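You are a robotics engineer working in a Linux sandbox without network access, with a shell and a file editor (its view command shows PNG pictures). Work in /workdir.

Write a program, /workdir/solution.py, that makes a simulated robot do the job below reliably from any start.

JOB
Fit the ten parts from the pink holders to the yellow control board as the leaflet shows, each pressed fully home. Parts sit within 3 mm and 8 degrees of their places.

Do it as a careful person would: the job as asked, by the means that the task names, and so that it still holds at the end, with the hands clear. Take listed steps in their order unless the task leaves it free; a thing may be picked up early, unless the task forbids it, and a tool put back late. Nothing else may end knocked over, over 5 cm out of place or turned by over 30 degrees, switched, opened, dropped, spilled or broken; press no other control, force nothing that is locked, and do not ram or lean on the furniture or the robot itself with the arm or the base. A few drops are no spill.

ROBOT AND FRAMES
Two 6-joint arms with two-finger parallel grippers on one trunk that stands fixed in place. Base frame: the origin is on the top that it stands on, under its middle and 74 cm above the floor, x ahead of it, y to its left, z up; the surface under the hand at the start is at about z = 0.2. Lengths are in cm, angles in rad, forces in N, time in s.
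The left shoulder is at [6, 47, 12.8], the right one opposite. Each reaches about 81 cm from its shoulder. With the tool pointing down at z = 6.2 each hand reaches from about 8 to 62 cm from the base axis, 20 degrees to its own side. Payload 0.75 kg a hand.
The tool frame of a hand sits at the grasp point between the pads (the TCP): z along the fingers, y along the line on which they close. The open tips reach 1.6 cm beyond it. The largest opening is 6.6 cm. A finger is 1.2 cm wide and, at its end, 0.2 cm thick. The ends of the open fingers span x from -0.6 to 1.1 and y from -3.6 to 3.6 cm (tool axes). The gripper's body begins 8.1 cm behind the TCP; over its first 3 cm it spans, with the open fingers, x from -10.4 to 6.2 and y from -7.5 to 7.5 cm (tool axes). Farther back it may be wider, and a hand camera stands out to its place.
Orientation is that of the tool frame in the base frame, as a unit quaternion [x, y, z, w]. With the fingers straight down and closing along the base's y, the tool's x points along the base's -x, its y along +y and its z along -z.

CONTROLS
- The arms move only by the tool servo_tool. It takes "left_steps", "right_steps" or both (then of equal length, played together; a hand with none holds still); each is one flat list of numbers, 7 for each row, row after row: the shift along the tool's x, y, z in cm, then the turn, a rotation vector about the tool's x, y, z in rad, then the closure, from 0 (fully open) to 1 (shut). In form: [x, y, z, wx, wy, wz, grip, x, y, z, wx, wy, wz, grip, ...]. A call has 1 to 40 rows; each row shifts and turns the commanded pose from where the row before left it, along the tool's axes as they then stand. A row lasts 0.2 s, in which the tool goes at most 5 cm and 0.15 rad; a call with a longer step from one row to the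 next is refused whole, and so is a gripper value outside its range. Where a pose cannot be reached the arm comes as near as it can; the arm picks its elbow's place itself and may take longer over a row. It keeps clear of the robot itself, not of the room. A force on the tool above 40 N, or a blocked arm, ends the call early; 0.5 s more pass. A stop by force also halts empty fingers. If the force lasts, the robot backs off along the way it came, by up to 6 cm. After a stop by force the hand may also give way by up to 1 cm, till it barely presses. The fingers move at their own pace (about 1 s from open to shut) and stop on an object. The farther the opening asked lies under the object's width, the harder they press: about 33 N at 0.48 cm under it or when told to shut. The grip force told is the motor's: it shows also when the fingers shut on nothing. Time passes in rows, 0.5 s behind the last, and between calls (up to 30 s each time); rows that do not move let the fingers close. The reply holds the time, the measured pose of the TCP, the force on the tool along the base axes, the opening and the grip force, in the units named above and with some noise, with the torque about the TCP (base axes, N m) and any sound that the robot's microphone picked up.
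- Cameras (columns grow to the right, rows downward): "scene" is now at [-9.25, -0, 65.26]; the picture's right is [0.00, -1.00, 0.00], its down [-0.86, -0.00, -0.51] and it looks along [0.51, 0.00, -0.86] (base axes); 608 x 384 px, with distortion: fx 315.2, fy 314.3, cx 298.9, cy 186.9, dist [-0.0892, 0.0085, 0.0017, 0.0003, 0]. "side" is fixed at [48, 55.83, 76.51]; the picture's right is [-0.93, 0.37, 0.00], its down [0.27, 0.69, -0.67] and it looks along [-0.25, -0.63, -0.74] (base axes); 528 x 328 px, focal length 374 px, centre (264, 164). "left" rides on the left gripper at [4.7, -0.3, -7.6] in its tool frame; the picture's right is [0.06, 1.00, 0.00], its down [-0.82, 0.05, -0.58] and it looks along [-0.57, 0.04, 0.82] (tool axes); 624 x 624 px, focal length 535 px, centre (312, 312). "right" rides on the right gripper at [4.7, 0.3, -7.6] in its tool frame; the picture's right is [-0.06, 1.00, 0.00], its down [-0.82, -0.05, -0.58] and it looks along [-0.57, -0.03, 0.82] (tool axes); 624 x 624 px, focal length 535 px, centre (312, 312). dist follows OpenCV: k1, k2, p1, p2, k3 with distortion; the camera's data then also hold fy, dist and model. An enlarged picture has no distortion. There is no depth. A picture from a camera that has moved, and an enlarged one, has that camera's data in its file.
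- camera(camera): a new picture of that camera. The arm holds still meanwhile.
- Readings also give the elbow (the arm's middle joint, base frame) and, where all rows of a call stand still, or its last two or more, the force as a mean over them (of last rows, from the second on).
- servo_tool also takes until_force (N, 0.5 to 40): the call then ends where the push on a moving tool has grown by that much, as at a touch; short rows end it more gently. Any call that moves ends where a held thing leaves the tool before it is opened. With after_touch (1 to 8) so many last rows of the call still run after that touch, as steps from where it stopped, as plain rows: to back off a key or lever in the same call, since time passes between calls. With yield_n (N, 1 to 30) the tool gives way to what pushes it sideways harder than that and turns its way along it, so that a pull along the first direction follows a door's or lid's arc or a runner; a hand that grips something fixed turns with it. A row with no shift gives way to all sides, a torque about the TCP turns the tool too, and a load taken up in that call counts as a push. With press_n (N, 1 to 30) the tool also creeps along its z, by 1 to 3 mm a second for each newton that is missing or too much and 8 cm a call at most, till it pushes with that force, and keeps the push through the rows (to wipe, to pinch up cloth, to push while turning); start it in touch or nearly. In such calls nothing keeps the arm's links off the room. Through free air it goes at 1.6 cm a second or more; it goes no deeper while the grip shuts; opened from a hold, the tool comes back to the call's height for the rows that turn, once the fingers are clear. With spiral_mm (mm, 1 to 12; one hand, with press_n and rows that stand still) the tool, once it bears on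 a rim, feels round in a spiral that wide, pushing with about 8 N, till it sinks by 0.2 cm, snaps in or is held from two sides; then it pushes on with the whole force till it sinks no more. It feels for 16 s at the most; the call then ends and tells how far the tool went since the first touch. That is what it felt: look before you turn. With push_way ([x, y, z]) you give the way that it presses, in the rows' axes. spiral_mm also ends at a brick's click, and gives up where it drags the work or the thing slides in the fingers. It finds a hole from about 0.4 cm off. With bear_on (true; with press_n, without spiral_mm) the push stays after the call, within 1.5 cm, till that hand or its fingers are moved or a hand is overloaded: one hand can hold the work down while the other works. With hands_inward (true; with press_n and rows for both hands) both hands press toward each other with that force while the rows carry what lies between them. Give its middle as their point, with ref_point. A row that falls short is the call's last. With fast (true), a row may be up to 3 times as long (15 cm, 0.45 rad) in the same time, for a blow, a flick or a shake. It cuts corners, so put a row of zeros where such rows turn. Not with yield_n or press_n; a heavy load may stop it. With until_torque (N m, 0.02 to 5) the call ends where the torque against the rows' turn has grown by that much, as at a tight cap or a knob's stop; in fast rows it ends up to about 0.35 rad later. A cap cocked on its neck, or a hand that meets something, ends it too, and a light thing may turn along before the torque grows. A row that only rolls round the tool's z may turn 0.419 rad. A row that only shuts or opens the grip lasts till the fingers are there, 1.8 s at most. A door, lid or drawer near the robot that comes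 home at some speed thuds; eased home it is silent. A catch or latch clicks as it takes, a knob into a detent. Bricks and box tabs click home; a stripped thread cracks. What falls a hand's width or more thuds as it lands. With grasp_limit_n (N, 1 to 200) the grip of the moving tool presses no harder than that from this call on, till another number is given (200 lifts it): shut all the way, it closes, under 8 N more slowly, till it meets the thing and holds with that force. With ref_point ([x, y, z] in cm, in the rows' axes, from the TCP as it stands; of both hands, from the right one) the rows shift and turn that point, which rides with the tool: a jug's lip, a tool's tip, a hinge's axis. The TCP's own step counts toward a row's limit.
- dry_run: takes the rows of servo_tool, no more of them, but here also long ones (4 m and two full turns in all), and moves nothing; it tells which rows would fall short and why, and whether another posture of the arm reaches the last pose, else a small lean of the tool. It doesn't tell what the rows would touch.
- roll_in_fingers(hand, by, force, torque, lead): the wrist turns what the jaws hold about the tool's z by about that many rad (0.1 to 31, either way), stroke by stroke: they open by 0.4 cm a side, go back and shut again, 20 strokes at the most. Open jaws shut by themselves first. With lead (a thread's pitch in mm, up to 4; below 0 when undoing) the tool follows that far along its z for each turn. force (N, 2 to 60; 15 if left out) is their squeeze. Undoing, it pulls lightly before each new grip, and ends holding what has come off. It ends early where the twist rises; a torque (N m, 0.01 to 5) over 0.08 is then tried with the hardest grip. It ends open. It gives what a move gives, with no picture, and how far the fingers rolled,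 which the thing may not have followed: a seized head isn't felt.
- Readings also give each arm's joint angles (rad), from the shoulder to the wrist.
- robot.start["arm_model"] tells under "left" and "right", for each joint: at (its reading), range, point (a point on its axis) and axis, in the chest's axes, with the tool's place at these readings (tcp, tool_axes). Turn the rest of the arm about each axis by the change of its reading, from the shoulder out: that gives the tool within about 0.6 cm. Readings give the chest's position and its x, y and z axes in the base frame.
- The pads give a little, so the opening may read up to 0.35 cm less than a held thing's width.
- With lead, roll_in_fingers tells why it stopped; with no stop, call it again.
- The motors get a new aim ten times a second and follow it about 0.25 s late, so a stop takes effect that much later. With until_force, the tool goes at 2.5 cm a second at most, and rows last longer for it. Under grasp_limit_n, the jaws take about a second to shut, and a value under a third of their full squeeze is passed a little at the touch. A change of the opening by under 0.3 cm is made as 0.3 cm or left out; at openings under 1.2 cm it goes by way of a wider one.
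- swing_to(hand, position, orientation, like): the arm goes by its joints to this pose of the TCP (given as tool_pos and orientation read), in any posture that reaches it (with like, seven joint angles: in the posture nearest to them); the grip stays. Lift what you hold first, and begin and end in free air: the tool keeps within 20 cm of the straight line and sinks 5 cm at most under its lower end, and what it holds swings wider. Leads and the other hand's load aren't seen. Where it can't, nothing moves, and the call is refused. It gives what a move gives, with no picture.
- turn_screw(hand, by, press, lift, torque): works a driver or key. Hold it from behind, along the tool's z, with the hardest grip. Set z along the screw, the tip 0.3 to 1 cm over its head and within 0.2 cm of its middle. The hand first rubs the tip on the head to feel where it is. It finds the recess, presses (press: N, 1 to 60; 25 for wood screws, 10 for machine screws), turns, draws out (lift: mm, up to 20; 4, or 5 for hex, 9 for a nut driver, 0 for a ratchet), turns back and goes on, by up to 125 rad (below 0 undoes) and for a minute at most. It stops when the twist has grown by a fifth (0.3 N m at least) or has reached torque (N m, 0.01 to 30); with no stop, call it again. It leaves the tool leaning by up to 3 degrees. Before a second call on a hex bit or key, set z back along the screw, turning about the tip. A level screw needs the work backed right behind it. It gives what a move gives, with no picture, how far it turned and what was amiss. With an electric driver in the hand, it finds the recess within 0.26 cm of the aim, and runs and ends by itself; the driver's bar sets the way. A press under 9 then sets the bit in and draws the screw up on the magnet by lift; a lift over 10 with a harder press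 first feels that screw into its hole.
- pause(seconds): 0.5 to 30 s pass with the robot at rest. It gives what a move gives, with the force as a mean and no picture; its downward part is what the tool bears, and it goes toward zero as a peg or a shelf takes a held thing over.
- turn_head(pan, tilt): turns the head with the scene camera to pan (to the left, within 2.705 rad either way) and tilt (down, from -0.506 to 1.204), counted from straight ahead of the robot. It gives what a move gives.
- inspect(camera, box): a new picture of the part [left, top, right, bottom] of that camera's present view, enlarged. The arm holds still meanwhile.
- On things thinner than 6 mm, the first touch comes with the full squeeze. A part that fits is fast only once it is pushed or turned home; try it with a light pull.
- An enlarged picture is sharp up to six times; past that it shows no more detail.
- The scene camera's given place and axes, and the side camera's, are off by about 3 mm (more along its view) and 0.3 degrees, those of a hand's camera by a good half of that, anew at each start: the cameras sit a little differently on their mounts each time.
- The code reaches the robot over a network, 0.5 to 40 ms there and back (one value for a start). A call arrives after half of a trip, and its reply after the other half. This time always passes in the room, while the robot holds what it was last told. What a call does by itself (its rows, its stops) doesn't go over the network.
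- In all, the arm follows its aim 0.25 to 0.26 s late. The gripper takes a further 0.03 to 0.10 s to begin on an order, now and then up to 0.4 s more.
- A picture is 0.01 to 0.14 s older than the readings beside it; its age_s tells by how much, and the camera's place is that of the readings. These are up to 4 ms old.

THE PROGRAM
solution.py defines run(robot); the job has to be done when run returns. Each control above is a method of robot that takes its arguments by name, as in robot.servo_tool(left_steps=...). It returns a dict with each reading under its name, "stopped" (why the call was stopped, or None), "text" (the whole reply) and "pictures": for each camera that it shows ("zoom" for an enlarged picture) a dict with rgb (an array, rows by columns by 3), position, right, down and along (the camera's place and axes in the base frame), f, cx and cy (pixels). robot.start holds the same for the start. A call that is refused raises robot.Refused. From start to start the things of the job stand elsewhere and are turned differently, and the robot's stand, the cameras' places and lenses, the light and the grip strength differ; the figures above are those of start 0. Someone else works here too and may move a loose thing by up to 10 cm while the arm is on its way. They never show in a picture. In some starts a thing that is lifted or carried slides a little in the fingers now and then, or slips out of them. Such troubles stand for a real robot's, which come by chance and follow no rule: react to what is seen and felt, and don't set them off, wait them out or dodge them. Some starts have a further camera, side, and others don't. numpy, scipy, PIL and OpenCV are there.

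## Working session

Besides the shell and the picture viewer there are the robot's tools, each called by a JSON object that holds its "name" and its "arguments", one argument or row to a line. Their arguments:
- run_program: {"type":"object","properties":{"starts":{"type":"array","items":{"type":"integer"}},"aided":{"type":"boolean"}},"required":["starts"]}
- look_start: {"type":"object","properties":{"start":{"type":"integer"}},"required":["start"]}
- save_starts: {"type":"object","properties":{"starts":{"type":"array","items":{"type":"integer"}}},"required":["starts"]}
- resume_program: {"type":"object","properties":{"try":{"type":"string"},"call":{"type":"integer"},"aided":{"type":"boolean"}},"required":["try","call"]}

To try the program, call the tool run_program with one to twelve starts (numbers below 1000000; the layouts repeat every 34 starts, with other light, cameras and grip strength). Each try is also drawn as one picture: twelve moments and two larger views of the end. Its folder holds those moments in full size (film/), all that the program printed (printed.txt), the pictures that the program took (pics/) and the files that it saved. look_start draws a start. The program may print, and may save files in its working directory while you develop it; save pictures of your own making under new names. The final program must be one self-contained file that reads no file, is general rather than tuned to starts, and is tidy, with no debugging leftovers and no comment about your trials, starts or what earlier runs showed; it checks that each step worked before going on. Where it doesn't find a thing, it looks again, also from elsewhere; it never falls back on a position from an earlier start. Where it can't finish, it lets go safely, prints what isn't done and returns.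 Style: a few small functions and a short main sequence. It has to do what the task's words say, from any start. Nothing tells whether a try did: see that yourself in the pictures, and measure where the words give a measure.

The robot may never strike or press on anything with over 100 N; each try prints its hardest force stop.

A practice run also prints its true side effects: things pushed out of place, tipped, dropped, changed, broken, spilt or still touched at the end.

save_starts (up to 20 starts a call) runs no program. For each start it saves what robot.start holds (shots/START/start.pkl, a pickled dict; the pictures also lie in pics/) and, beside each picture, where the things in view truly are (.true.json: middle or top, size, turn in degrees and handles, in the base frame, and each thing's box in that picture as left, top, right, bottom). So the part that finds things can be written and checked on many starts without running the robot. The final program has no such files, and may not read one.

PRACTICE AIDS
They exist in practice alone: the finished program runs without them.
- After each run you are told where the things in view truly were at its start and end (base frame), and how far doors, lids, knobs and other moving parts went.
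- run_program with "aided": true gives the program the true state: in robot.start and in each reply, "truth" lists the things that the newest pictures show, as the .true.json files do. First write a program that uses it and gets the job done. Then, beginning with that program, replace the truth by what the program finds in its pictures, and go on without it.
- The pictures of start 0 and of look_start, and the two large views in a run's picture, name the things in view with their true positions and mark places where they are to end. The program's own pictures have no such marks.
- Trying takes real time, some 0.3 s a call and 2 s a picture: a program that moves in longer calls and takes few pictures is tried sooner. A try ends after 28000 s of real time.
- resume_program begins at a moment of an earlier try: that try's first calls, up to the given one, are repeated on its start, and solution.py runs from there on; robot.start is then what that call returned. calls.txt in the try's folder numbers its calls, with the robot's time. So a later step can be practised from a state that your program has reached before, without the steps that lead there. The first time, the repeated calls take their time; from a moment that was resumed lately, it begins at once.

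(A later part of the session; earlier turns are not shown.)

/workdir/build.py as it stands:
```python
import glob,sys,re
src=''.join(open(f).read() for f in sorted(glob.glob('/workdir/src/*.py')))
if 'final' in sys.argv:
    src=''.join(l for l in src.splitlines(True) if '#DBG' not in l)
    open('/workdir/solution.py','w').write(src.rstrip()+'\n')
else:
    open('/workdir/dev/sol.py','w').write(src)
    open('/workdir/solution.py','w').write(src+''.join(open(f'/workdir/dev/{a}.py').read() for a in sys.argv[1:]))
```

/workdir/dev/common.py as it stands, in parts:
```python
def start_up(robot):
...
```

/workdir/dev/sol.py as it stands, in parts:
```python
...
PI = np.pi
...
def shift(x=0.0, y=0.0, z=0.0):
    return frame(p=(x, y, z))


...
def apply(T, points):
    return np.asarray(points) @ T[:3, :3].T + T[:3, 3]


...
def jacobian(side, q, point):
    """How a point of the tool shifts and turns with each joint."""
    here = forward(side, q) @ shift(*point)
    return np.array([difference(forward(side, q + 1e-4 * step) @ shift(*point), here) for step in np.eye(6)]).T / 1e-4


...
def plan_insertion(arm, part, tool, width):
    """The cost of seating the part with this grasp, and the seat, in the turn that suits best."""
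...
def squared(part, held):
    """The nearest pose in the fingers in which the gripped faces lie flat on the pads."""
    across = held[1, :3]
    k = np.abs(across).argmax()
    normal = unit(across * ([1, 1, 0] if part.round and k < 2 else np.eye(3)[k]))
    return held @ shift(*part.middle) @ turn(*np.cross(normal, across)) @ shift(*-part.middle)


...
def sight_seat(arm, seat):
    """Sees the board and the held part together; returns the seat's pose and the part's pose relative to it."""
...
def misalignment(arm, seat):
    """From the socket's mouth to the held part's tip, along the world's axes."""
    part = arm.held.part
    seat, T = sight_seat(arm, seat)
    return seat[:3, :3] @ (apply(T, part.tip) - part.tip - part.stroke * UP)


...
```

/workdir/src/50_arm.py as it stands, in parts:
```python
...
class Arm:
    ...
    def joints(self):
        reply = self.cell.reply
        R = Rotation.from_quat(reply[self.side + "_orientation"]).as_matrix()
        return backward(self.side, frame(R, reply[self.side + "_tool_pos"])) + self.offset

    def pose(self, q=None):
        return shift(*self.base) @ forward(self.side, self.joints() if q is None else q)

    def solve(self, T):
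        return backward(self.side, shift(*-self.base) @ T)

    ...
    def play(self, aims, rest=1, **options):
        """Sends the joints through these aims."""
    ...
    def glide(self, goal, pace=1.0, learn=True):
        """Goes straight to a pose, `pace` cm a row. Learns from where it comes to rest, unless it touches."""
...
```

```bash
cd /workdir; cat src/60*.py src/70*.py
```

```text
# ---------------------------------------------------------------- the table as the scene camera sees it

MAP_SCALE = 6
MAP = grid(np.arange(5, 62, 1 / MAP_SCALE), np.arange(-46, 44, 1 / MAP_SCALE))


class Cell:
    """The robot and what is known of the table."""

    def __init__(self, robot, parts):
        self.robot, self.reply, self.parts = robot, robot.start, parts
        self.board, self.correction, self.gain = None, np.eye(4), np.ones(3)
        self.scenery, self.loose, self.fitted = [], {}, []
        self.arms = {side: Arm(self, side) for side in SHOULDERS}
        self.rebuild()

    def rebuild(self, without=()):
        """Gathers all that is in the way, leaving out some of the loose parts."""
        solids = ROBOT_BULK + self.scenery + (placed(BOARD_BULK, self.board) if self.board is not None else [])
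        for part in self.fitted:
            solids += placed(part.bulk, self.board @ part.seat)
        for part, T in self.loose.items():
            solids += placed(part.bulk, T) * (part not in without)
        self.world = Shape(solids, 0.7)

    def view(self, target, zoom):
        local = apply(inv(self.correction @ camera_pose(self.overview)), target)
        reply = self.robot.inspect(camera="scene", box=zoom_box(self.overview, local, zoom))
        picture = reply["pictures"]["zoom"]
        view = View(picture, self.correction @ camera_pose(picture), self.gain)
        dbg.shot(view, picture, reply, None) #DBG
        return view

    def photograph(self):
        """Maps the table's colours, as seen from above, with both arms out of the way."""
        for arm in self.arms.values():
            arm.park()
        self.views = [self.view(np.array([x, y, 0]), 2.4) for x in (18, 44) for y in (-22, 20)]
        self.eye = self.views[0].eye

    def chart(self, height):
        points, chart = np.dstack([MAP, np.full(MAP.shape[:2], height)]), np.zeros(MAP.shape[:2] + (3,), "f4")
        for view in self.views:
            pixels = view.pixels(points)
            chart[view.inside(pixels)] = view.colours(pixels)[view.inside(pixels)]
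        return chart

    def charted(self, points, height):
        """The cells of a chart in which points appear."""
        flat = self.eye + (points - self.eye) * (height - self.eye[2]) / np.minimum(points[:, 2:] - self.eye[2], -5)
        return ((flat[:, :2] - MAP[0, 0]) * MAP_SCALE).round().astype("i4")

    def find_board(self):
        for arm in self.arms.values():
            arm.park()
        self.reply = self.robot.turn_head(pan=0.0, tilt=1.0)
        self.overview = self.robot.camera(camera="scene")["pictures"]["scene"]
        self.photograph()
        chart = self.chart(BOARD_HEIGHT)
        yellow = (np.minimum(chart[..., 0], chart[..., 1]) > 2 * chart[..., 2] + 15).astype("f4")
        column, row = cv2.minMaxLoc(cv2.blur(yellow, (14 * MAP_SCALE, 22 * MAP_SCALE)))[3]
        T = shift(*MAP[row, column], BOARD_HEIGHT)
        for _ in range(2):
            view = self.view(T[:3, 3], 4)
            T, share = fit_board(view, T, 48)
            self.gain = self.gain * white_balance(view, T)
        dbg.draw("board", view, [(BOARD, T)], share, self.gain, T[:3, 3]) #DBG
        if share < 0.25:
            raise Setback("the control board is not to be seen")
        sight = T[:3, 3] - self.eye
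        self.board = frame(rot(z=rotvec(T)[2]), self.eye + sight * (BOARD_HEIGHT - self.eye[2]) / sight[2])
        self.correction = self.board @ inv(T) @ self.correction

    def survey(self):
        """Takes new pictures of the table and finds the holders and leaflets."""
        self.photograph()
        self.scenery = self.find_holders() + self.find_leaflets()
        self.rebuild()

    def find_holders(self):
        chart, solids = self.chart(2.3), []
        red, green, blue = chart.transpose(2, 0, 1)
        pink = (red > 1.17 * green) & (blue > 0.85 * green) & (red < 1.7 * green) & (red > 90)
        for outline in cv2.findContours(pink.astype("u1"), cv2.RETR_EXTERNAL, cv2.CHAIN_APPROX_SIMPLE)[0]:
            if cv2.contourArea(outline) > 80 * MAP_SCALE**2:
                centre, size, angle = cv2.minAreaRect(outline)
                yaw = np.radians(angle) + PI / 2 * (size[1] > size[0])
                T = frame(rot(z=yaw), [*MAP[0, 0] + np.array(centre) / MAP_SCALE + [0.5, 0], MAT])
                view = min(self.views, key=lambda view: norm(view.pixels(T[:3, 3]) - view.size / 2))
                T = fit(HOLDER, T, view, (1, 1, 0.02, 0.003, 0.003, 0.1), (12, 8, 5, 3))
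                dbg.draw("holder", view, [(HOLDER, T)], T[:3, 3], np.degrees(rotvec(T)[2])) #DBG
                solids += placed(HOLDER.solids, T)
        return solids

    def find_leaflets(self):
        """Wedges that lean back from where white paper meets the darker mats."""
        light = self.chart(MAT).min(2)
        step = cv2.blur(np.clip(np.roll(light, -3, 1) - np.roll(light, 3, 1), -60, 60), (1, 7 * MAP_SCALE))
        foot = (step > 30) & (MAP[..., 0] > 40)
        first = np.where(foot.any(1), foot.argmax(1), -99)
        solids = []
        for rows in np.split(np.arange(len(first)), np.flatnonzero(np.abs(np.diff(first)) > 3) + 1):
            if len(rows) > 3 * MAP_SCALE and first[rows[0]] > 0:
                line = np.polyfit(MAP[rows, 0, 1], MAP[0, first[rows], 0], 1)
                ends = MAP[rows[0], 0, 1] - 1.5, MAP[rows[-1], 0, 1] + 1.5
                solids.append(("white", np.array([[np.polyval(line, y) + back, y, z] for y in ends
                                                  for back, z in ((0, 0), (13, 27), (21, 0))]), 0.0))
                dbg.say("leaflet", np.polyval(line, ends), np.array(ends)) #DBG
        return solids

    def support(self, place):
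        """The point under a place, and the point behind it as the scene camera sees it, whichever it rests on."""
        ray = unit(place - self.eye)
        depth, hit, _ = self.world.cast(self.eye + 40 * ray, ray[None])
        spot = self.eye + (40 + depth[0]) * ray
        return spot[2] if hit[0] >= 0 and spot[2] > 1.5 else MAT

    def candidates(self, part, count):
        """The places at which something of the part's colour stands out, likeliest first."""
        paint, chart = part.shape.paint[0], self.chart(1.2)
        known = np.zeros(chart.shape[:2], "u1")
        for solid, colour in zip(self.world.solids, self.world.paint):
            if solid[0] == "white" or likeness(colour, paint) > 0.3:
                cv2.fillConvexPoly(known, cv2.convexHull(self.charted(solid[1], 1.2)), 1)
        known = cv2.dilate(known | (chart.sum(2) == 0), np.ones((5, 5)))
        like = np.max([likeness(chart, colour) for colour in part.shape.paint[:2][:1 + (part.name == "display")]], axis=0)
        like *= novelty(chart, MAP_SCALE) * (1 - known)
        score = cv2.GaussianBlur(like, (0, 0), 0.7 * MAP_SCALE) - cv2.blur(like, (7 * MAP_SCALE,) * 2)
        score *= (MAP[..., 1] < 35) & (MAP[..., 1] > -43)
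        places = []
        while len(places) < count:
            _, best, _, (column, row) = cv2.minMaxLoc(score)
            if best < 0.08:
                break
            places.append((best, np.array([*MAP[row, column], 1.2])))
            cv2.circle(score, (column, row), 3 * MAP_SCALE, 0, -1)
        return places

    def sightings(self, part, count=4):
        """The poses that the part may have at each candidate place, as (evidence, pose), best first."""
        found = []
        for score, place in self.candidates(part, count):
            floor = self.support(place)
            place = self.eye + (place - self.eye) * (floor + 1 - self.eye[2]) / (place[2] - self.eye[2])
            view = self.view(place, 6)
            view.blockers = [(self.world, np.eye(4))]
            found.append(search(part, view, place, floor, 1.6)[0])
            dbg.draw("sighting " + part.name, view, [(part.shape, found[-1][1])], score, found[-1][0], place) #DBG
        return sorted(found, key=lambda entry: -entry[0])


# ---------------------------------------------------------------- choosing grasps and poses

Grasp = collections.namedtuple("Grasp", "cost tool width opening")
UP = np.array([0, 0, 1.0])


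def grasps(part, toward, limit):
    """Ways to pinch the part, cheapest first, with the tool at most `limit` off a direction in the part's frame."""
    half, found = part.body / 2, []
    centre = np.array([0, 0, half[2]])
    closings = [(spin[:3, 0], part.body[0], 0) for spin in part.spins] if part.round else [
        (sign * axis, width, 0) for axis, width in zip(np.eye(3)[:2], part.body) for sign in (1, -1)]
    closings += [(sign * UP, 2 * (part.body[2] - part.middle[2]), 1.5) for sign in (1, -1)]
    for closing, width, penalty in closings:
        if abs(closing @ toward) > np.sin(min(limit, 0.7)):
            continue
        straight = unit(toward - closing * (closing @ toward))
        for tilt in np.arange(-4, 5) * 0.2:
            approach = rot(*closing * tilt) @ straight
            off = np.arccos(np.clip(approach @ toward, -1, 1))
            if off > limit:
                continue
            R = np.c_[np.cross(closing, approach), closing, approach]
            deep, wide = [np.min(half / (np.abs(R[:, k]) + 1e-6)) for k in (2, 0)]
            for short, aside, spare in itertools.product((0.2, 0.35, 0.55, 0.8, 1.2), (0, -0.45, 0.45), (1.4, 0.7)):
                overlap = 2 * deep - short
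                if overlap > 0.4:
                    tip = (part.middle if penalty else centre) + approach * min(deep - short, 2 - deep) + R[:, 0] * (aside * wide - 0.25)
                    cost = penalty + 1.5 * off + max(0, 1.2 - overlap) + 0.3 * short + abs(aside) + 0.5 * (spare < 1)
                    found.append(Grasp(cost, frame(R, tip - TIP * approach), width, round(min(width + spare, OPENING), 1)))
    return sorted(found, key=lambda grasp: grasp.cost)


def strain(arm, T):
    """The cost of an awkward posture."""
    q = arm.solve(T) - arm.offset
    room = leeway(arm.side, q)
    return np.inf if room < 0.02 else 4 * max(0, 0.15 - room) + 3 * max(0, 0.7 - q[2]) + 2 * max(0, 0.6 - q[4])


def tightness(gap, least=0.12, ample=0.5):
    """The cost of passing this close."""
    return np.inf if gap < least else 1.5 * max(0, ample - gap) / (ample - least)


def plan_insertion(arm, part, tool, width):
    """The cost of seating the part with this grasp, and the seat, in the turn that suits best."""
    best, slant = (np.inf, None), np.arccos(np.clip(-tool[2, 2], -1, 1))
    for spin in part.spins if slant < 0.62 else ():
        seat = arm.cell.board @ part.seat @ spin
        T = seat @ tool
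        facing_out = unit(part.seat[:2, 3] + [0.01, 0]) @ -T[:2, 0]
        cost = 2 * slant + strain(arm, T) + strain(arm, shift(z=4) @ T) + 0.2 * (1 + facing_out)
        if cost < best[0]:
            cost += tightness(clearance(hand_shape(round(width + 0.8, 1)), T, arm.cell.world), 0.05, 0.2)
            best = (cost, seat) if cost < best[0] else best
    return best


def receiving_grasps(arm, part):
    """The grasps from above with which this arm can seat the part, cheapest first."""
    found = []
    for grasp in grasps(part, -UP, 0.45):
        if abs(grasp.tool[:3, 0] @ (grasp.tool[:3, 3] - part.middle * UP) + 0.25) < 0.3:
            found.append(grasp._replace(cost=grasp.cost + plan_insertion(arm, part, grasp.tool, grasp.width)[0]))
    return sorted((grasp for grasp in found if grasp.cost < np.inf), key=lambda grasp: grasp.cost)


def plan_meeting(giver, part, tool, width, offers):
    """The cost, the taker's grasp and the part's pose for handing it over low above the free table."""
    taker, hand, usable = giver.other, hand_shape(round(width, 1)), []
    for offer in offers:
        if len(usable) < 4 or offer.cost < sorted(cost for cost, _ in usable)[3]:
            gap = min(clearance(hand_shape(offer.opening), inv(tool) @ offer.tool @ shift(z=-back), hand) for back in (0, 1.5))
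            usable += [(offer.cost + tightness(gap, 0.08, 0.35), offer)] * bool(gap > 0.08)
    inward, options = -np.sign(SHOULDERS[giver.side][1]) * PI / 2, []
    for cost, offer in sorted(usable, key=lambda entry: entry[0])[:4]:
        for swing, slant, roll in itertools.product((-1, -0.6, 0, 0.6, 1), (0.45, 0.8, 1.15, 1.5), np.arange(12) * PI / 6):
            R = rot(z=inward + swing) @ rot(y=PI - slant) @ rot(z=roll) @ tool[:3, :3].T
            facing = R @ offer.tool[:3, 2]
            if facing[2] < 0.15 and facing[1] * inward < 0.1:
                for x, z in ((15, 9), (17, 14), (22, 18)):
                    T = frame(R, (x, 0, z))
                    total = cost + 0.08 * z + strain(giver, T @ tool) + strain(taker, T @ offer.tool)
                    options += [(total, offer, T)] * bool(total < np.inf)
    for cost, offer, T in sorted(options, key=lambda option: option[0])[:60]:
        poses = [(arm, T @ grip @ shift(z=-back)) for arm, grip in ((giver, tool), (taker, offer.tool)) for back in (0, 5)]
        if all(arm.leeway(P) > 0.03 and apply(P, hand.corners)[:, 2].min() > 3 and clearance(hand, P, arm.cell.world) > 2
               for arm, P in poses):
            return cost, offer, T
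    return np.inf, None, None


def plan_pick(arm, part, T):
    """The best grasp of a loose part; its cost counts the whole way to the socket."""
    floor = min(MAT, max(apply(T, part.shape.corners)[:, 2].min(), MAT - 0.3))
    offers, options = None, []
    for grasp in grasps(part, T[:3, :3].T @ -UP, 0.85):
        if len(options) >= 40 or (options and grasp.cost > min(option.cost for option in options) + 1.5):
            break
        tool, hand = T @ grasp.tool, hand_shape(grasp.opening)
        cost = grasp.cost + tightness(apply(tool, hand.corners)[:, 2].min() - floor, 0.12, 0.15)
        cost += cost < np.inf and strain(arm, tool) + strain(arm, tool @ shift(z=-4))
        cost += cost < np.inf and tightness(min(clearance(hand, tool @ shift(z=-back), arm.cell.world) for back in (0, 1.5, 4)))
        if cost < np.inf:
            options.append(grasp._replace(cost=cost))
    best, tried = None, []
    for grasp in sorted(options, key=lambda option: option.cost):
        if (best and grasp.cost > best.cost) or len(tried) == 6:
            break
        if any(norm(rotvec(inv(grasp.tool) @ other)) < 0.3 for other in tried):
            continue
        tried.append(grasp.tool)
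        rest = plan_insertion(arm, part, grasp.tool, grasp.width)[0]
        if rest == np.inf:
            offers = receiving_grasps(arm.other, part) if offers is None else offers
            rest = min(plan_meeting(arm, part, grasp.tool, grasp.width, offers)[0], 7.0)
        best = grasp._replace(cost=grasp.cost + rest) if best is None or grasp.cost + rest < best.cost else best
    return best
```

```bash
cd /workdir; cat src/80*.py; cat dev/dbg.py dev/common.py dev/e_two.py dev/e_ins.py
```

```text
# ---------------------------------------------------------------- handling the parts

class Track:
    """Where a part is, and the evidence gathered so far for that pose and for each of its twins."""

    def __init__(self, part, pose):
        self.part, self.pose, self.votes, self.width = part, pose, np.zeros(len(part.twins)), None

    def update(self, view, spread, anchor=np.eye(4)):
        """Refines the pose, which is kept relative to the anchor. Returns the share of the edges that were found."""
        part = self.part
        T, evidence = follow(part, anchor @ self.pose, view, spread, anchor[:3, :3])
        self.votes += evidence - evidence[0]
        best = int(self.votes.argmax())
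        if best:
            T, self.votes = fit(part.shape, T @ part.twins[best], view, spread, (3,), axes=anchor[:3, :3]), np.roll(self.votes, -best)
        self.pose = inv(anchor) @ T
        found, length = agreement(part.shape, T, view)
        dbg.draw("track " + part.name, view, [(part.shape, T)], found / length, length, evidence, self.votes - self.votes[0], dbg.error(view, part, T)) #DBG
        return found / length


def examine(arm, part, guess):
    """Looks at a loose part from two sides and tells how it lies."""
    cell = arm.cell
    place, floor = apply(guess, part.middle), apply(guess, part.shape.corners)[:, 2].min()
    floor = cell.support(place) if floor > 1.0 else MAT
    arm.open(OPENING)
    heading = np.arctan2(*(place - SHOULDERS[arm.side])[1::-1]) if abs(guess[2, 2]) > 0.9 else np.arctan2(guess[1, 2], guess[0, 2])
    arm.look(place, heading + 0.5, points=apply(guess, part.shape.corners))
    view = arm.view(place, 1.6)
    view.blockers.append((cell.world, np.eye(4)))
    found = search(part, view, place, floor, 1.8)[:5]
    dbg.draw("examine " + part.name, view, [(part.shape, found[0][1])], np.array([f[0] for f in found]), dbg.error(view, part, found[0][1])) #DBG
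    place = apply(found[0][1], part.middle)
    arm.look(place, np.arctan2(view.pose[1, 2], view.pose[0, 2]) + 2.2, points=apply(found[0][1], part.shape.corners))
    second = arm.view(place, 1.6)
    second.blockers.append((cell.world, np.eye(4)))
    spread = (0.25, 0.25, 0.15, 0.08, 0.08, 0.08)
    T = max(found, key=lambda entry: entry[0] + follow(part, entry[1], second, spread)[1][0])[1]
    track = Track(part, T)
    if min(track.update(view, spread), track.update(second, spread)) < 0.2:
        raise Setback(f"the {part.name} is not where it seemed to be")
    return track


def squared(part, held):
    """The nearest pose in the fingers in which the gripped faces lie flat on the pads."""
    across = held[1, :3]
    k = np.abs(across).argmax()
    normal = unit(across * ([1, 1, 0] if part.round and k < 2 else np.eye(3)[k]))
    return held @ shift(*part.middle) @ turn(*np.cross(normal, across)) @ shift(*-part.middle)


def close_in(arm, track, grasp, spread, anchor, ups=(5, 2.2)):
    """Brings the open hand round the part, looking at it again on the way, and shuts it."""
    part, first = track.part, track.pose
    for back in ups:
        goal = anchor() @ first @ grasp.tool @ shift(z=-back)
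        if back == ups[0]:
            arm.travel(goal)
            arm.open(grasp.opening)
        arm.settle(goal, 0.3)
        view = arm.view()
        view.blockers.append((arm.cell.world, np.eye(4)))
        if track.update(view, spread, anchor()) < 0.15:
            raise Setback(f"lost sight of the {part.name}")
        first = min((track.pose @ twin for twin in part.twins), key=lambda T: norm(rotvec(inv(T) @ first)))
    arm.settle(anchor() @ first @ grasp.tool, 0.13, pace=0.6)
    dbg.say("grasp", difference(arm.pose(), anchor() @ first @ grasp.tool)) #DBG
    held = inv(arm.pose()) @ anchor() @ track.pose
    arm.open(0)
    dbg.say("gap", arm.gap, grasp.width, arm.cell.reply[arm.side + "_grasp_force"]) #DBG
    if not grasp.width - 0.55 < arm.gap < grasp.width + 0.4 or arm.gap < 0.1:
        arm.open(grasp.opening)
        raise Setback(f"missed the {part.name}")
    held = squared(part, held)
    held[1, 3] -= apply(held, part.middle)[1]
    track.pose, track.width, arm.held = held, grasp.width, track


def check_hold(arm, spread=(0.2, 0.2, 0.2, 0.006, 0.1, 0.006), view=None):
    """Measures anew how the part sits in the fingers."""
    track, view = arm.held, view or arm.view()
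    if arm.gap < max(0.1, track.width - 0.6):
        arm.held = None
        raise Setback(f"the {track.part.name} has slipped out")
    track.pose = squared(track.part, track.pose)
    track.update(view, spread, view.tool)
    dbg.say("held", track.pose[:3, 3], np.degrees(rotvec(track.pose @ turn(x=PI))), arm.gap) #DBG


def back_off(arm, distance):
    """Draws the hand back along its fingers."""
    arm.glide(arm.pose() @ shift(z=-distance), learn=False)


def lift(arm, height):
    """Raises the hand, leaning away from the shoulder where the elbow needs the room."""
    T = arm.pose()
    outward = unit(np.r_[(T[:3, 3] - SHOULDERS[arm.side])[:2], 0])
    goals = [shift(*UP * height + outward * lean * height) @ T for lean in (0, 0.4, -0.4, 0.8)]
    arm.glide(max(goals, key=lambda goal: min(arm.leeway(goal), 0.02)), 1.5, learn=False)


def pick(cell, part):
    cell.survey()
    cell.loose.pop(part, None)
    cell.rebuild()
    guess = cell.sightings(part)[0][1]
    plans = [(plan.cost, side) for side, arm in cell.arms.items() if (plan := plan_pick(arm, part, guess))]
    dbg.say("plans", plans) #DBG
    if not plans:
        raise Setback(f"no way to get at the {part.name}")
    arm = cell.arms[min(plans)[1]]
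    track = examine(arm, part, guess)
    grasp = plan_pick(arm, part, track.pose)
    if not grasp:
        raise Setback(f"no way to get at the {part.name}")
    dbg.say("pick", arm.side, grasp.cost, grasp.width, grasp.opening, grasp.tool[:3, 2], grasp.tool[:3, 3]) #DBG
    close_in(arm, track, grasp, (0.2, 0.2, 0.15, 0.05, 0.05, 0.05), lambda: np.eye(4))
    back_off(arm, 3)
    lift(arm, 4)
    check_hold(arm)
    return arm


def hand_over(giver, offer, meeting):
    taker, track = giver.other, giver.held
    giver.travel(meeting @ inv(track.pose))
    check_hold(giver)
    close_in(taker, track, offer, (0.3, 0.3, 0.3, 0.05, 0.05, 0.05), giver.pose)
    giver.held = None
    giver.open(giver.gap + 1.6)
    back_off(giver, 5)
    check_hold(taker)
    giver.park()
    return taker


def sight_seat(arm, seat):
    """Sees the board and the held part together; returns the seat's pose and the part's pose relative to it."""
    track, view = arm.held, arm.view()
    check_hold(arm, (0.1, 0.1, 0.1, 0.006, 0.04, 0.006), view)
    T = view.tool @ track.pose
    view.blockers += [(track.part.shape, T)] + [(other.shape, arm.cell.board @ other.seat) for other in arm.cell.fitted]
    board, share = fit_board(view, arm.cell.board, 12)
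    seat = board @ inv(arm.cell.board) @ seat
    dbg.draw("seat " + track.part.name, view, [(BOARD, board)], share, difference(board, arm.cell.board)[:3], "off", apply(inv(seat) @ T, track.part.tip) - track.part.tip - track.part.stroke * UP, np.degrees(rotvec(inv(seat) @ T)), arm.cell.reply[arm.side + "_contact_force"]) #DBG
    return seat, inv(seat) @ T


def misalignment(arm, seat):
    """From the socket's mouth to the held part's tip, along the world's axes."""
    part = arm.held.part
    seat, T = sight_seat(arm, seat)
    return seat[:3, :3] @ (apply(T, part.tip) - part.tip - part.stroke * UP)


def enter(arm, seat, aside):
    """Steers the tip over the socket and lets it sink. Tells whether it went in."""
    tip = apply(arm.held.pose, arm.held.part.tip)
    for step in range(16):
        error = misalignment(arm, seat) - aside - 0.22 * UP
        if norm(error[:2]) < 0.035 + 0.003 * step and abs(error[2]) < 0.12:
            break
        arm.nudge(-error * [0.8, 0.8, 1 if abs(error[2]) > 0.06 else 0], tip)
    arm.nudge(-0.55 * UP, tip)
    misalignment(arm, seat) #DBG
    arm.push(7, tip, 2)
    return misalignment(arm, seat)[2] < -0.3


def insert(arm, seat):
    track, part = arm.held, arm.held.part
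    arm.travel(seat @ shift(z=part.stroke + 2.0) @ inv(track.pose))
    dbg.checkpoint(arm.cell, 'hover' + str(arm.cell.parts.index(part))) #DBG
    for aside in ((0, 0), (0.1, 0), (-0.1, 0), (0, 0.08), (0, -0.08), (0.2, 0), (-0.2, 0)):
        for height in (1.3, 0.5):
            arm.glide(sight_seat(arm, seat)[0] @ shift(z=part.stroke + height) @ inv(track.pose), 0.5)
        dbg.say("ENTER", aside) #DBG
        if enter(arm, seat, arm.pose()[:3, :2] @ aside * [1, 1, 0]):
            break
        arm.push(0, apply(track.pose, part.tip), 2)
        arm.glide(shift(z=1.0) @ arm.pose(), learn=False)
    else:
        raise Setback(f"the {part.name} does not go in")
    for force in (15, 22, 29, 36):
        arm.push(force, apply(track.pose, part.tip))
        misalignment(arm, seat)
    arm.push(0, apply(track.pose, part.tip))
    true_seat, T = sight_seat(arm, seat)
    before = arm.pose() #DBG
    arm.open(min(OPENING, arm.gap + 1.0))
    dbg.say('opened', difference(arm.pose(), before)[:3], arm.cell.reply[arm.side + "_contact_force"]) #DBG
    arm.held = None
    back_off(arm, 4)
    view = arm.view()
    board, share = fit_board(view, arm.cell.board, 12)
    track.pose = true_seat @ T
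    track.update(view, (0.2, 0.2, 0.3, 0.05, 0.05, 0.05))
    dbg.say("SEATED", part.name, difference(inv(board) @ track.pose, inv(arm.cell.board) @ seat)) #DBG
    lift(arm, 4)


def fit_part(cell, part):
    arm = pick(cell, part)
    tool = inv(arm.held.pose)
    cost, seat = plan_insertion(arm, part, tool, arm.held.width)
    if seat is None:
        cost, offer, meeting = plan_meeting(arm, part, tool, arm.held.width, receiving_grasps(arm.other, part))
        dbg.say("meeting", cost, offer and (offer.width, offer.opening, offer.tool[:3, 1], offer.tool[:3, 2], offer.tool[:3, 3]), meeting is not None and meeting[:3, 2:].T.ravel()) #DBG
        if offer is None:
            raise Setback("no meeting")
        arm = hand_over(arm, offer, meeting)
        cost, seat = plan_insertion(arm, part, inv(arm.held.pose), arm.held.width)
    insert(arm, seat)
    cell.fitted.append(part)
    cell.rebuild()


import numpy as np, cv2, os, pickle, time, sys
np.set_printoptions(suppress=True,precision=2,linewidth=200)
state=dict(n=0,pic=0,truth=None,calls=0,t=0,t0=time.time(),last=None); ON=True; SAVE=True
def fmt(a):
    if isinstance(a,(float,np.floating)): return f'{a:.2f}'
    return str(a)
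def say(*a):
    line=f"[{state['calls']} {state['t']:.0f}s {time.time()-state['t0']:.0f}r] "+' '.join(fmt(x) for x in a)
    if SAVE: open('dbg.txt','a').write(line+'\n')
    else: print(line)
def moved(arm):
    r=arm.cell.reply; state['t']=r['time_s']
    head=r['text'].split('time_s')[0].strip()
    extra=[l for l in r['text'].splitlines() if not l.startswith(('time_s','left','right','chest','head pan','stops so far','stopped in'))]
    if SAVE: open('joints.txt','a').write(' '.join(map(str,[state['calls'],int(arm.side=='left'),*arm.aim,*(arm.joints()-arm.offset),*r[arm.side+'_contact_force'],*r[arm.side+'_ft_torque']]))+'\n')
    if r['stopped'] or extra: say('REPLY',arm.side,r['stopped'],extra)
def shot(view,picture,reply,arm):
    state['pic']+=1; view.rgb=picture['rgb']; view.id=state['calls']; view.picture=picture; view.arm=arm
    view.truth=reply.get('truth')
def draw(tag,view,things,*a):
    say(f'#{state["n"]}',tag,*a)
    if not ON: return
    import __main__
    from sol import visible_edges,apply
    shape,T=things[0]; u=view.pixels(apply(T,shape.corners)); lo,hi=u.min(0),u.max(0)
    c=(lo+hi)/2; half=max((hi-lo).max()*.75,40)
    if half>250: c,half=view.size/2,max(view.size)/2
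    S=400; k=S/2/half; M=np.array([[k,0,S/2-k*c[0]],[0,k,S/2-k*c[1]]])
    img=cv2.warpAffine(np.clip(view.image[...,::-1]*1.15,0,255).astype('u1'),M,(S,S),flags=cv2.INTER_LINEAR)
    for (shape,T),col in zip(things,((255,0,255),(255,255,0),(0,255,255))):
        for p in view.pixels(apply(T,visible_edges(shape,T,view)[0]))@M[:,:2].T+M[:,2]: cv2.circle(img,tuple(np.round(p*8).astype(int)),5,col,-1,cv2.LINE_AA,3)
    lab=f'{state["n"]} {tag} '+' '.join(fmt(x) for x in a[:2])
    cv2.putText(img,lab,(3,14),0,.45,(0,0,0),3); cv2.putText(img,lab,(3,14),0,.45,(0,255,255),1)
    os.makedirs('ov',exist_ok=True); cv2.imwrite(f'ov/{state["n"]:03d}.jpg',img)
    if SAVE:
        p={k:v for k,v in view.picture.items() if k!='rgb'}; arm=view.arm
        rec=dict(tag=tag,picture=p,jpg=cv2.imencode('.png',view.rgb)[1],pose=view.pose,gain=view.image.mean((0,1))/view.rgb.mean((0,1)),T=[t for _,t in things],args=a,truth=view.truth,
          blockers=[(s.solids,t) for s,t in view.blockers],side=arm and arm.side,gap=arm and arm.gap,tool=getattr(view,'tool',None),joints=getattr(view,'joints',None),id=view.id)
        pickle.dump(rec,open(f'ov/{state["n"]:03d}.pkl','wb'))
    state['n']+=1
KEY={'green fuse':'green blade','red fuse':'red blade','orange fuse':'orange blade','relay K1':'relay','relay K2':'relay','controller card':'card','green plug':'green term','grey plug':'grey term','display':'display','knob':'knob'}
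def error(view,part,T):
    if not view.truth: return ''
    c=T[:3,:3]@part.middle+T[:3,3]; ts=[t for t in view.truth if KEY[part.name] in t['name']]
    if not ts: return 'no truth'
    t=min(ts,key=lambda t:np.linalg.norm(c-t['centre'])); yaw=np.degrees(np.arctan2(-T[1,1],-T[0,1]))
    return f"true {t['centre']} err {c-t['centre']} yaw {(yaw-t['yaw']+180)%360-180:.0f} tilt {np.degrees(np.arccos(np.clip(T[2,2],-1,1))):.0f}/{t['tilt']}"

class Proxy:
    def __init__(s,robot): s._r=robot; s.start=robot.start; s.Refused=robot.Refused
    def __getattr__(s,name):
        f=getattr(s._r,name)
        def call(**k):
            r=f(**k); state['calls']+=1; state['last']=r
            if r.get('truth'): state['truth']=r['truth']
            return r
        return call
def checkpoint(cell,tag):
    import copy
    def plain(v):
        n=type(v).__name__
        if n=='Part': return ('@part',v.name)
        if n=='Track': return ('@track',{k:plain(x) for k,x in v.__dict__.items()})
        if n=='Shape': return ('@shape',v.solids)
        if n=='View': return None
        if n in('dict','defaultdict','Counter'): return ('@dict',[(plain(k),plain(x)) for k,x in v.items()],n)
        if n=='list': return [plain(x) for x in v]
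        return v
    d=dict(cell={k:plain(v) for k,v in cell.__dict__.items() if k not in('robot','arms','parts','world','views')},
      arms={s:{k:plain(v) for k,v in a.__dict__.items() if k!='cell'} for s,a in cell.arms.items()},calls=state['calls'],n=state['n'],start=cell.robot.start)
    pickle.dump(d,open(f'ck_{tag}.pkl','wb')); say('CK',tag,'call',state['calls'])
def restore(g,robot,path=None):
    import collections
    d=pickle.load(open(path or open('/workdir/dev/resume.txt').read().strip(),'rb'))
    parts=g['parts_in_order'](); by={p.name:p for p in parts}
    def full(v):
        if isinstance(v,tuple) and len(v)>1 and isinstance(v[0],str) and v[0][0]=='@':
            if v[0]=='@part': return by[v[1]]
            if v[0]=='@shape': return g['Shape'](v[1],.5)
            if v[0]=='@dict':
                r={full(k):full(x) for k,x in v[1]}
                return r if v[2]=='dict' else collections.Counter(r) if v[2]=='Counter' else collections.defaultdict(list,r)
            t=g['Track'].__new__(g['Track']); t.__dict__.update({k:full(x) for k,x in v[1].items()}); return t
        if isinstance(v,list): return [full(x) for x in v]
        return v
    class R: start=d['start']
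    cell=g['Cell'](R,parts); cell.robot=robot
    if robot is not None: robot.start=d['start']
    cell.__dict__.update({k:full(v) for k,v in d['cell'].items()})
    for s,a in cell.arms.items(): a.__dict__.update({k:full(v) for k,v in d['arms'][s].items()})
    state['calls'],state['n']=d['calls'],d['n']; cell.rebuild()
    return cell
def begin(g,robot):
    """returns (cell, resumed)"""
    resumed=robot.start.get('time_s',1)>0.5; robot=Proxy(robot)
    return (restore(g,robot),True) if resumed else (g['Cell'](robot,g['parts_in_order']()),False)

def start_up(robot):
    cell, resumed = dbg.begin(globals(), robot)
    if not resumed:
        cell.find_board(); cell.survey()
        for arm in cell.arms.values():
            arm.calibrate(); arm.park()
        dbg.checkpoint(cell, 'cal')
    return cell

def true_sightings(self, part, count=4):
    truth = self.robot.camera(camera='scene')['truth']
    ts = [t for t in truth if dbg.KEY[part.name] in t['name'] and t['centre'][1] < 32 and (t['centre'][2] < 3.5)]
    if not ts: raise Setback('no truth')
    place = np.array(ts[0]['centre']) + [0.3, 0.1, -0.1]
    view = self.view(place, 6); view.blockers = [(self.world, np.eye(4))]
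    found = search(part, view, place, 2.0 if place[2] > 2.3 else MAT, 1.0)[0]
    dbg.draw("sighting " + part.name, view, [(part.shape, found[1])], found[0], dbg.error(view, part, found[1]))
    return [found]
Cell.sightings = true_sightings
def insert(arm, seat):
    track, part = arm.held, arm.held.part
    arm.travel(seat @ shift(z=part.stroke + 2.0) @ inv(track.pose))
    dbg.checkpoint(arm.cell, 'hover' + str(arm.cell.parts.index(part)))
    for k, height in enumerate((0.9, 0.3, 0.3, 0.3, 0.3, 0.3)):
        true_seat, T = seat_error(arm, seat)
        off = apply(inv(true_seat) @ T, part.tip)
        if k > 1 and norm(off[:2]) < 0.07: break
        arm.settle(true_seat @ shift(z=part.stroke + height) @ inv(track.pose), 0.1, pace=0.5)
    way = [float(x) for x in -arm.pose()[2, :3]]
    arm.play([], rest=10, press_n=28, spiral_mm=3, push_way=way)
    dbg.say('TEXT', arm.cell.reply['text'].split('time_s')[0], difference(arm.pose(), arm.pose(arm.aim + arm.offset))[:3])
    seat_error(arm, seat)
    arm.play([], rest=15, press_n=30, push_way=way)
    dbg.say('TEXT', arm.cell.reply['text'].split('time_s')[0], difference(arm.pose(), arm.pose(arm.aim + arm.offset))[:3])
    true_seat, T = seat_error(arm, seat)
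    arm.aim = arm.joints() - arm.offset
    before = arm.pose()
    arm.open(min(OPENING, arm.gap + 1.2))
    dbg.say('opened', difference(arm.pose(), before)[:3], arm.cell.reply[arm.side + "_contact_force"])
    arm.held = None
    back_off(arm, 4)
    dbg.say('backed', difference(arm.pose(), before)[:3])
    view = arm.view()
    board, share = fit_board(view, arm.cell.board, 12)
    track.pose = T
    track.update(view, (0.2, 0.2, 0.3, 0.05, 0.05, 0.05))
    dbg.say("SEATED", part.name, difference(inv(board) @ track.pose, inv(arm.cell.board) @ seat))
    lift(arm, 4)
    r = arm.cell.reply; side = arm.side
    arm.cell.reply = arm.cell.robot.swing_to(hand=side, position=r[side + '_tool_pos'], orientation=r[side + '_orientation'])
    T = frame(Rotation.from_quat(r[side + '_orientation']).as_matrix(), r[side + '_tool_pos']); arm.aim = backward(side, T)
    dbg.say('swung', (arm.joints() - arm.offset - arm.aim) * 1e3)

def run(robot):
    cell = start_up(robot)
    for part in cell.parts:
        if part in cell.fitted: continue
        try: fit_part(cell, part)
        except Setback as e:
            dbg.say('SETBACK', e); print(e)
            for arm in cell.arms.values():
                arm.open(OPENING); arm.held = None
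                try: lift(arm, 5)
                except Setback: pass
def run(robot):
    cell = start_up(robot)
    arm = [a for a in cell.arms.values() if a.held][0]; part = arm.held.part
    arm.held.pose = squared(part, arm.held.pose)
    insert(arm, plan_insertion(arm, part, inv(arm.held.pose), arm.held.width)[1])
```

View /workdir/start0/pics/000_scene.png

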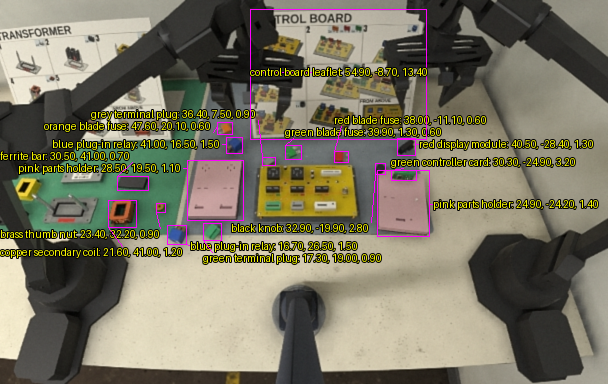

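```bash
cd /workdir; ls runs | tr '\n' ' '; cat dev/log.sh dev/seat.sh dev/ov.py dev/rec.py; cat dev/e_fine.py; du -sh runs; df -h . | tail -1
```

```text
002_start1 004_start0 005_start0 006_start0 007_start0 008_start1 008_start10 008_start11 008_start12 008_start2 008_start3 008_start4 008_start5 008_start6 008_start7 008_start8 008_start9 009_start0 010_start0 011_start0 012_start0 013_start0 014_start0 015_start0 015_start1 015_start3 016_start0 016_start1 016_start3 016_start5 017_start0 018_start0 019_start0 020_start0 #!/bin/bash
# usage: log.sh RUN [from-line] : prints debug log without calibration noise
d=$(ls -d /workdir/runs/$1* | head -1); grep -v -e adjust -e calibrate -e leaflet -e holder -e sighting $d/dbg.txt | sed 's/  */ /g; s/\[ /[/g; s/np.float64//g' | cut -c1-230 | tail -n +${2:-1}
#!/bin/bash
d=$(ls -d /workdir/runs/$1* | head -1); grep -e ' seat ' -e REPLY -e SEATED -e ENTER -e opened -e SETBACK $d/dbg.txt | sed 's/  */ /g; s/\[ /[/g; s/^\[\([0-9]*\) [^]]*\]/\1/' | cut -c1-170
"""usage: ov.py RUN n n-m ...  -> tmp/a.png"""
import sys; sys.path.insert(0,'/workdir/dev')
from show import *
d=rundir(sys.argv[1]); ids=[]
for a in sys.argv[2:]:
    if a[0].isdigit(): ids+=list(range(int(a.split('-')[0]),int(a.split('-')[-1])+1))
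    else: ids+=[int(l.split('#')[1].split()[0]) for l in open(d+'/dbg.txt') if '#' in l and a in l]
ims=[cv2.imread(f'{d}/ov/{i:03d}.jpg') for i in ids]; ims=[i for i in ims if i is not None]
if len(ims)>20: ims=[cv2.resize(i,(266,266),interpolation=cv2.INTER_AREA) for i in ims]
cv2.imwrite('/workdir/tmp/a.png',montage(ims,min(len(ims),4 if len(ims)<=12 else 5 if len(ims)<=20 else 7)))
import sys; sys.path.insert(0,'/workdir/dev')
import dbg; dbg.SAVE=False
from show import *
from sol import *
import sol
def load(run,n):
    r=pickle.load(open(f'{rundir(run)}/ov/{n:03d}.pkl','rb')); p=dict(r['picture'],rgb=cv2.imdecode(r['jpg'],1))
    v=View(p,r['pose'],r['gain'],[(Shape(s,2.0),t) for s,t in r['blockers']]); v.rgb=p['rgb']; v.picture=p; v.truth=r['truth']; v.arm=None; v.tool=r['tool']; v.joints=r['joints']
    return v,r
def ids(run,word):
    return [int(l.split('#')[1].split()[0]) for l in open(rundir(run)+'/dbg.txt') if '#' in l and word in l]
def overlay(view,things,S=400,gain=1.15,margin=.62,label=''):
    shape,T=things[0]; u=view.pixels(apply(T,shape.corners)); lo,hi=u.min(0),u.max(0)
    c=(lo+hi)/2; half=max((hi-lo).max()*margin,30)
    if half>330: c,half=view.size/2,max(view.size)/2
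    k=S/2/half; M=np.array([[k,0,S/2-k*c[0]],[0,k,S/2-k*c[1]]])
    img=cv2.warpAffine(np.clip(view.image[...,::-1]*gain,0,255).astype('u1'),M,(S,S),flags=cv2.INTER_LINEAR)
    for (shape,T),col in zip(things,((255,0,255),(255,255,0),(0,255,255))):
        for p in view.pixels(apply(T,visible_edges(shape,T,view)[0]))@M[:,:2].T+M[:,2]: cv2.circle(img,tuple(np.round(p*8).astype(int)),5,col,-1,cv2.LINE_AA,3)
    cv2.putText(img,label,(3,14),0,.45,(0,0,0),3); cv2.putText(img,label,(3,14),0,.45,(0,255,255),1)
    return img
def save(ims,cols=4,name='a'): cv2.imwrite(f'/workdir/tmp/{name}.png',montage(ims,min(cols,len(ims))))
def run(robot):
    cell = start_up(robot); rng = np.random.default_rng(1)
    arm = cell.arms['left']
    T = frame(rot(z=-0.5) @ DOWN, apply(cell.board, [-0.4, 7.8, 9])); arm.travel(T)
    base = arm.aim.copy(); R = rot(z=base[0]).T
    profiles = dict(P1=[20, 20, 0], P2=[20, 14, 8, 4, 0], P3=[40, 30, 20, 10, 0], P4=[12, -10, 8, -6, 4, 0], P5=[15, 15, -12, -12, 9, 9, -7, -7, 5, 5, 0], P6=[24, 20, 16, 13, 10, 8, 6, 4, 3, 2, 1, 0], P7=[30,15,6,2,0])
    for mask in ([0, 0, 0, 1, 1, 0], [1, 0, 1, 0, 0, 0]):
      for name, prof in profiles.items():
        res = []
        for k in range(9):
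            c = base + np.array(mask) * rng.uniform(-4, 4, 6) * 1e-3
            arm.play([c + np.array(mask) * p * 1e-3 for p in prof], rest=1)
            res.append(R @ (np.array(cell.reply['left_tool_pos']) - forward('left', c)[:3, 3]) * 10)
        res = np.array(res); print(mask, name, 'mean', res.mean(0), 'sd', res.std(0), 'r', res[:, 0].round(1), 't', res[:, 1].round(1))
    for k in range(3):
      res = []
      for d in (8, 6, 6, 6, 6, -14, -6, -6, -6):
        p = np.array(cell.reply['left_tool_pos']); arm.play([arm.aim + [0, d * 1e-3, 0, 0, 0, 0]]); res.append(R @ (cell.reply['left_tool_pos'] - p) * 10)
      print(np.array(res).T.round(1))
1.6G	runs
/dev/vda        252G  3.3G   78G   4% /
```

```bash
cd /workdir; sed -i 's/^STIFFNESS = .*/STIFFNESS = np.array([240, 240, 240, 60, 60, 30]) * 100.0/' src/50_arm.py
cat > dev/e_wob.py <<'EOF'
def wobble(arm, tip, drop, radius, rows=38, period=8):
    J = jacobian(arm.side, arm.joints(), tip)
    down = np.linalg.solve(J, [0, 0, -drop, 0, 0, 0])
    side = np.zeros((6, 2)); side[3:5] = inv(J[:2, 3:5])
    side -= np.outer(np.linalg.solve(J, [0, 0, 1, 0, 0, 0]), J[2] @ side)
    aims = []
    for k in range(1, rows + 1):
        s = k / rows
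        r = radius * min(s / 0.8, (1 - s) / 0.2)
        aims.append(arm.aim + down * min(1, 0.3 + 0.9 * s) + side @ [np.cos(2 * PI * k / period), np.sin(2 * PI * k / period)] * r)
    arm.play(aims)

def true_z(arm):
    t = arm.cell.robot.inspect(camera='scene', box=[0, 0, 608, 384])['truth']
    c = apply(arm.pose() @ arm.held.pose, arm.held.part.middle)
    t = min(t, key=lambda t: norm(c - t['centre'])); return t['name'][:8], t['centre'][2], t['tilt']

def run(robot):
    cell = start_up(robot); rng = np.random.default_rng(0)
    arm = [a for a in cell.arms.values() if a.held][0]; track = arm.held; part = track.part
    track.pose = squared(part, track.pose)
    seat = plan_insertion(arm, part, inv(track.pose), track.width)[1]
    dbg.ON = False
    for trial, (size, radius) in enumerate([(0, .4), (.15, .4), (.15, .4), (.22, .4), (.22, .4), (.3, .4), (.15, .6), (.22, .6), (.22, .6), (.3, .6), (0.3, .6), (0, .6)]):
        a = rng.uniform(0, 2 * PI); aside = size * np.array([np.cos(a), np.sin(a), 0])
        for height in (1.2, 0.6, 0.25):
            arm.glide(shift(*aside) @ sight_seat(arm, seat)[0] @ shift(z=part.stroke + height) @ inv(track.pose), 0.5)
        e0 = misalignment(arm, seat); tip = apply(track.pose, part.tip); p0 = arm.pose()
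        wobble(arm, tip, e0[2] + 0.45, radius)
        e1 = misalignment(arm, seat); f = cell.reply[arm.side + '_contact_force']
        print(trial, radius, 'aside', aside[:2].round(2), 'before', e0.round(2), 'after', e1.round(2), 'moved', (apply(arm.pose(), tip) - apply(p0, tip)).round(2), 'F', f, 'held', track.pose[:3, 3].round(2))
        arm.glide(shift(z=1.9) @ arm.pose(), 0.5, learn=False)
EOF
python3 build.py common e_wob; echo /workdir/runs/016_start0/ck_hover0.pkl > dev/resume.txt; grep CK runs/016_start*/dbg.txt
```

```text
runs/016_start0/dbg.txt:[44 70s 49r] CK cal call 44
runs/016_start0/dbg.txt:[85 134s 105r] CK hover0 call 85
runs/016_start0/dbg.txt:[165 262s 218r] CK hover1 call 165
runs/016_start0/dbg.txt:[218 334s 285r] SETBACK missed the orange fuse
runs/016_start0/dbg.txt:[235 359s 304r] SETBACK the relay K1 is not where it seemed to be
runs/016_start0/dbg.txt:[252 380s 320r] SETBACK the relay K2 is not where it seemed to be
runs/016_start0/dbg.txt:[282 415s 348r] CK hover5 call 282
runs/016_start0/dbg.txt:[352 516s 445r] CK hover6 call 352
runs/016_start0/dbg.txt:[417 602s 530r] SETBACK no meeting
runs/016_start0/dbg.txt:[465 673s 588r] CK hover8 call 465
runs/016_start0/dbg.txt:[504 730s 641r] SETBACK the knob is not where it seemed to be
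runs/016_start1/dbg.txt:[44 69s 50r] CK cal call 44
runs/016_start1/dbg.txt:[50 69s 54r] SETBACK no way to get at the green fuse
runs/016_start1/dbg.txt:[62 77s 61r] SETBACK no way to get at the red fuse
runs/016_start1/dbg.txt:[79 98s 77r] SETBACK the orange fuse is not where it seemed to be
runs/016_start1/dbg.txt:[110 132s 102r] SETBACK no meeting
runs/016_start1/dbg.txt:[127 155s 120r] SETBACK the relay K2 is not where it seemed to be
runs/016_start1/dbg.txt:[158 194s 152r] CK hover5 call 158
runs/016_start1/dbg.txt:[230 304s 254r] CK hover6 call 230
runs/016_start1/dbg.txt:[307 396s 337r] SETBACK no meeting
runs/016_start1/dbg.txt:[337 430s 367r] SETBACK no meeting
runs/016_start1/dbg.txt:[368 468s 400r] SETBACK no meeting
runs/016_start3/dbg.txt:[44 70s 49r] CK cal call 44
runs/016_start3/dbg.txt:[76 120s 89r] SETBACK lost sight of the green fuse
runs/016_start3/dbg.txt:[114 184s 137r] SETBACK lost sight of the red fuse
runs/016_start3/dbg.txt:[131 214s 161r] SETBACK the orange fuse is not where it seemed to be
runs/016_start3/dbg.txt:[162 258s 193r] SETBACK no meeting
runs/016_start3/dbg.txt:[179 286s 217r] SETBACK the relay K2 is not where it seemed to be
runs/016_start3/dbg.txt:[209 323s 244r] CK hover5 call 209
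runs/016_start3/dbg.txt:[245 372s 292r] SETBACK the green plug is not where it seemed to be
runs/016_start3/dbg.txt:[262 394s 308r] SETBACK the grey plug is not where it seemed to be
runs/016_start3/dbg.txt:[296 445s 349r] SETBACK lost sight of the display
runs/016_start3/dbg.txt:[329 489s 382r] CK hover9 call 329
```

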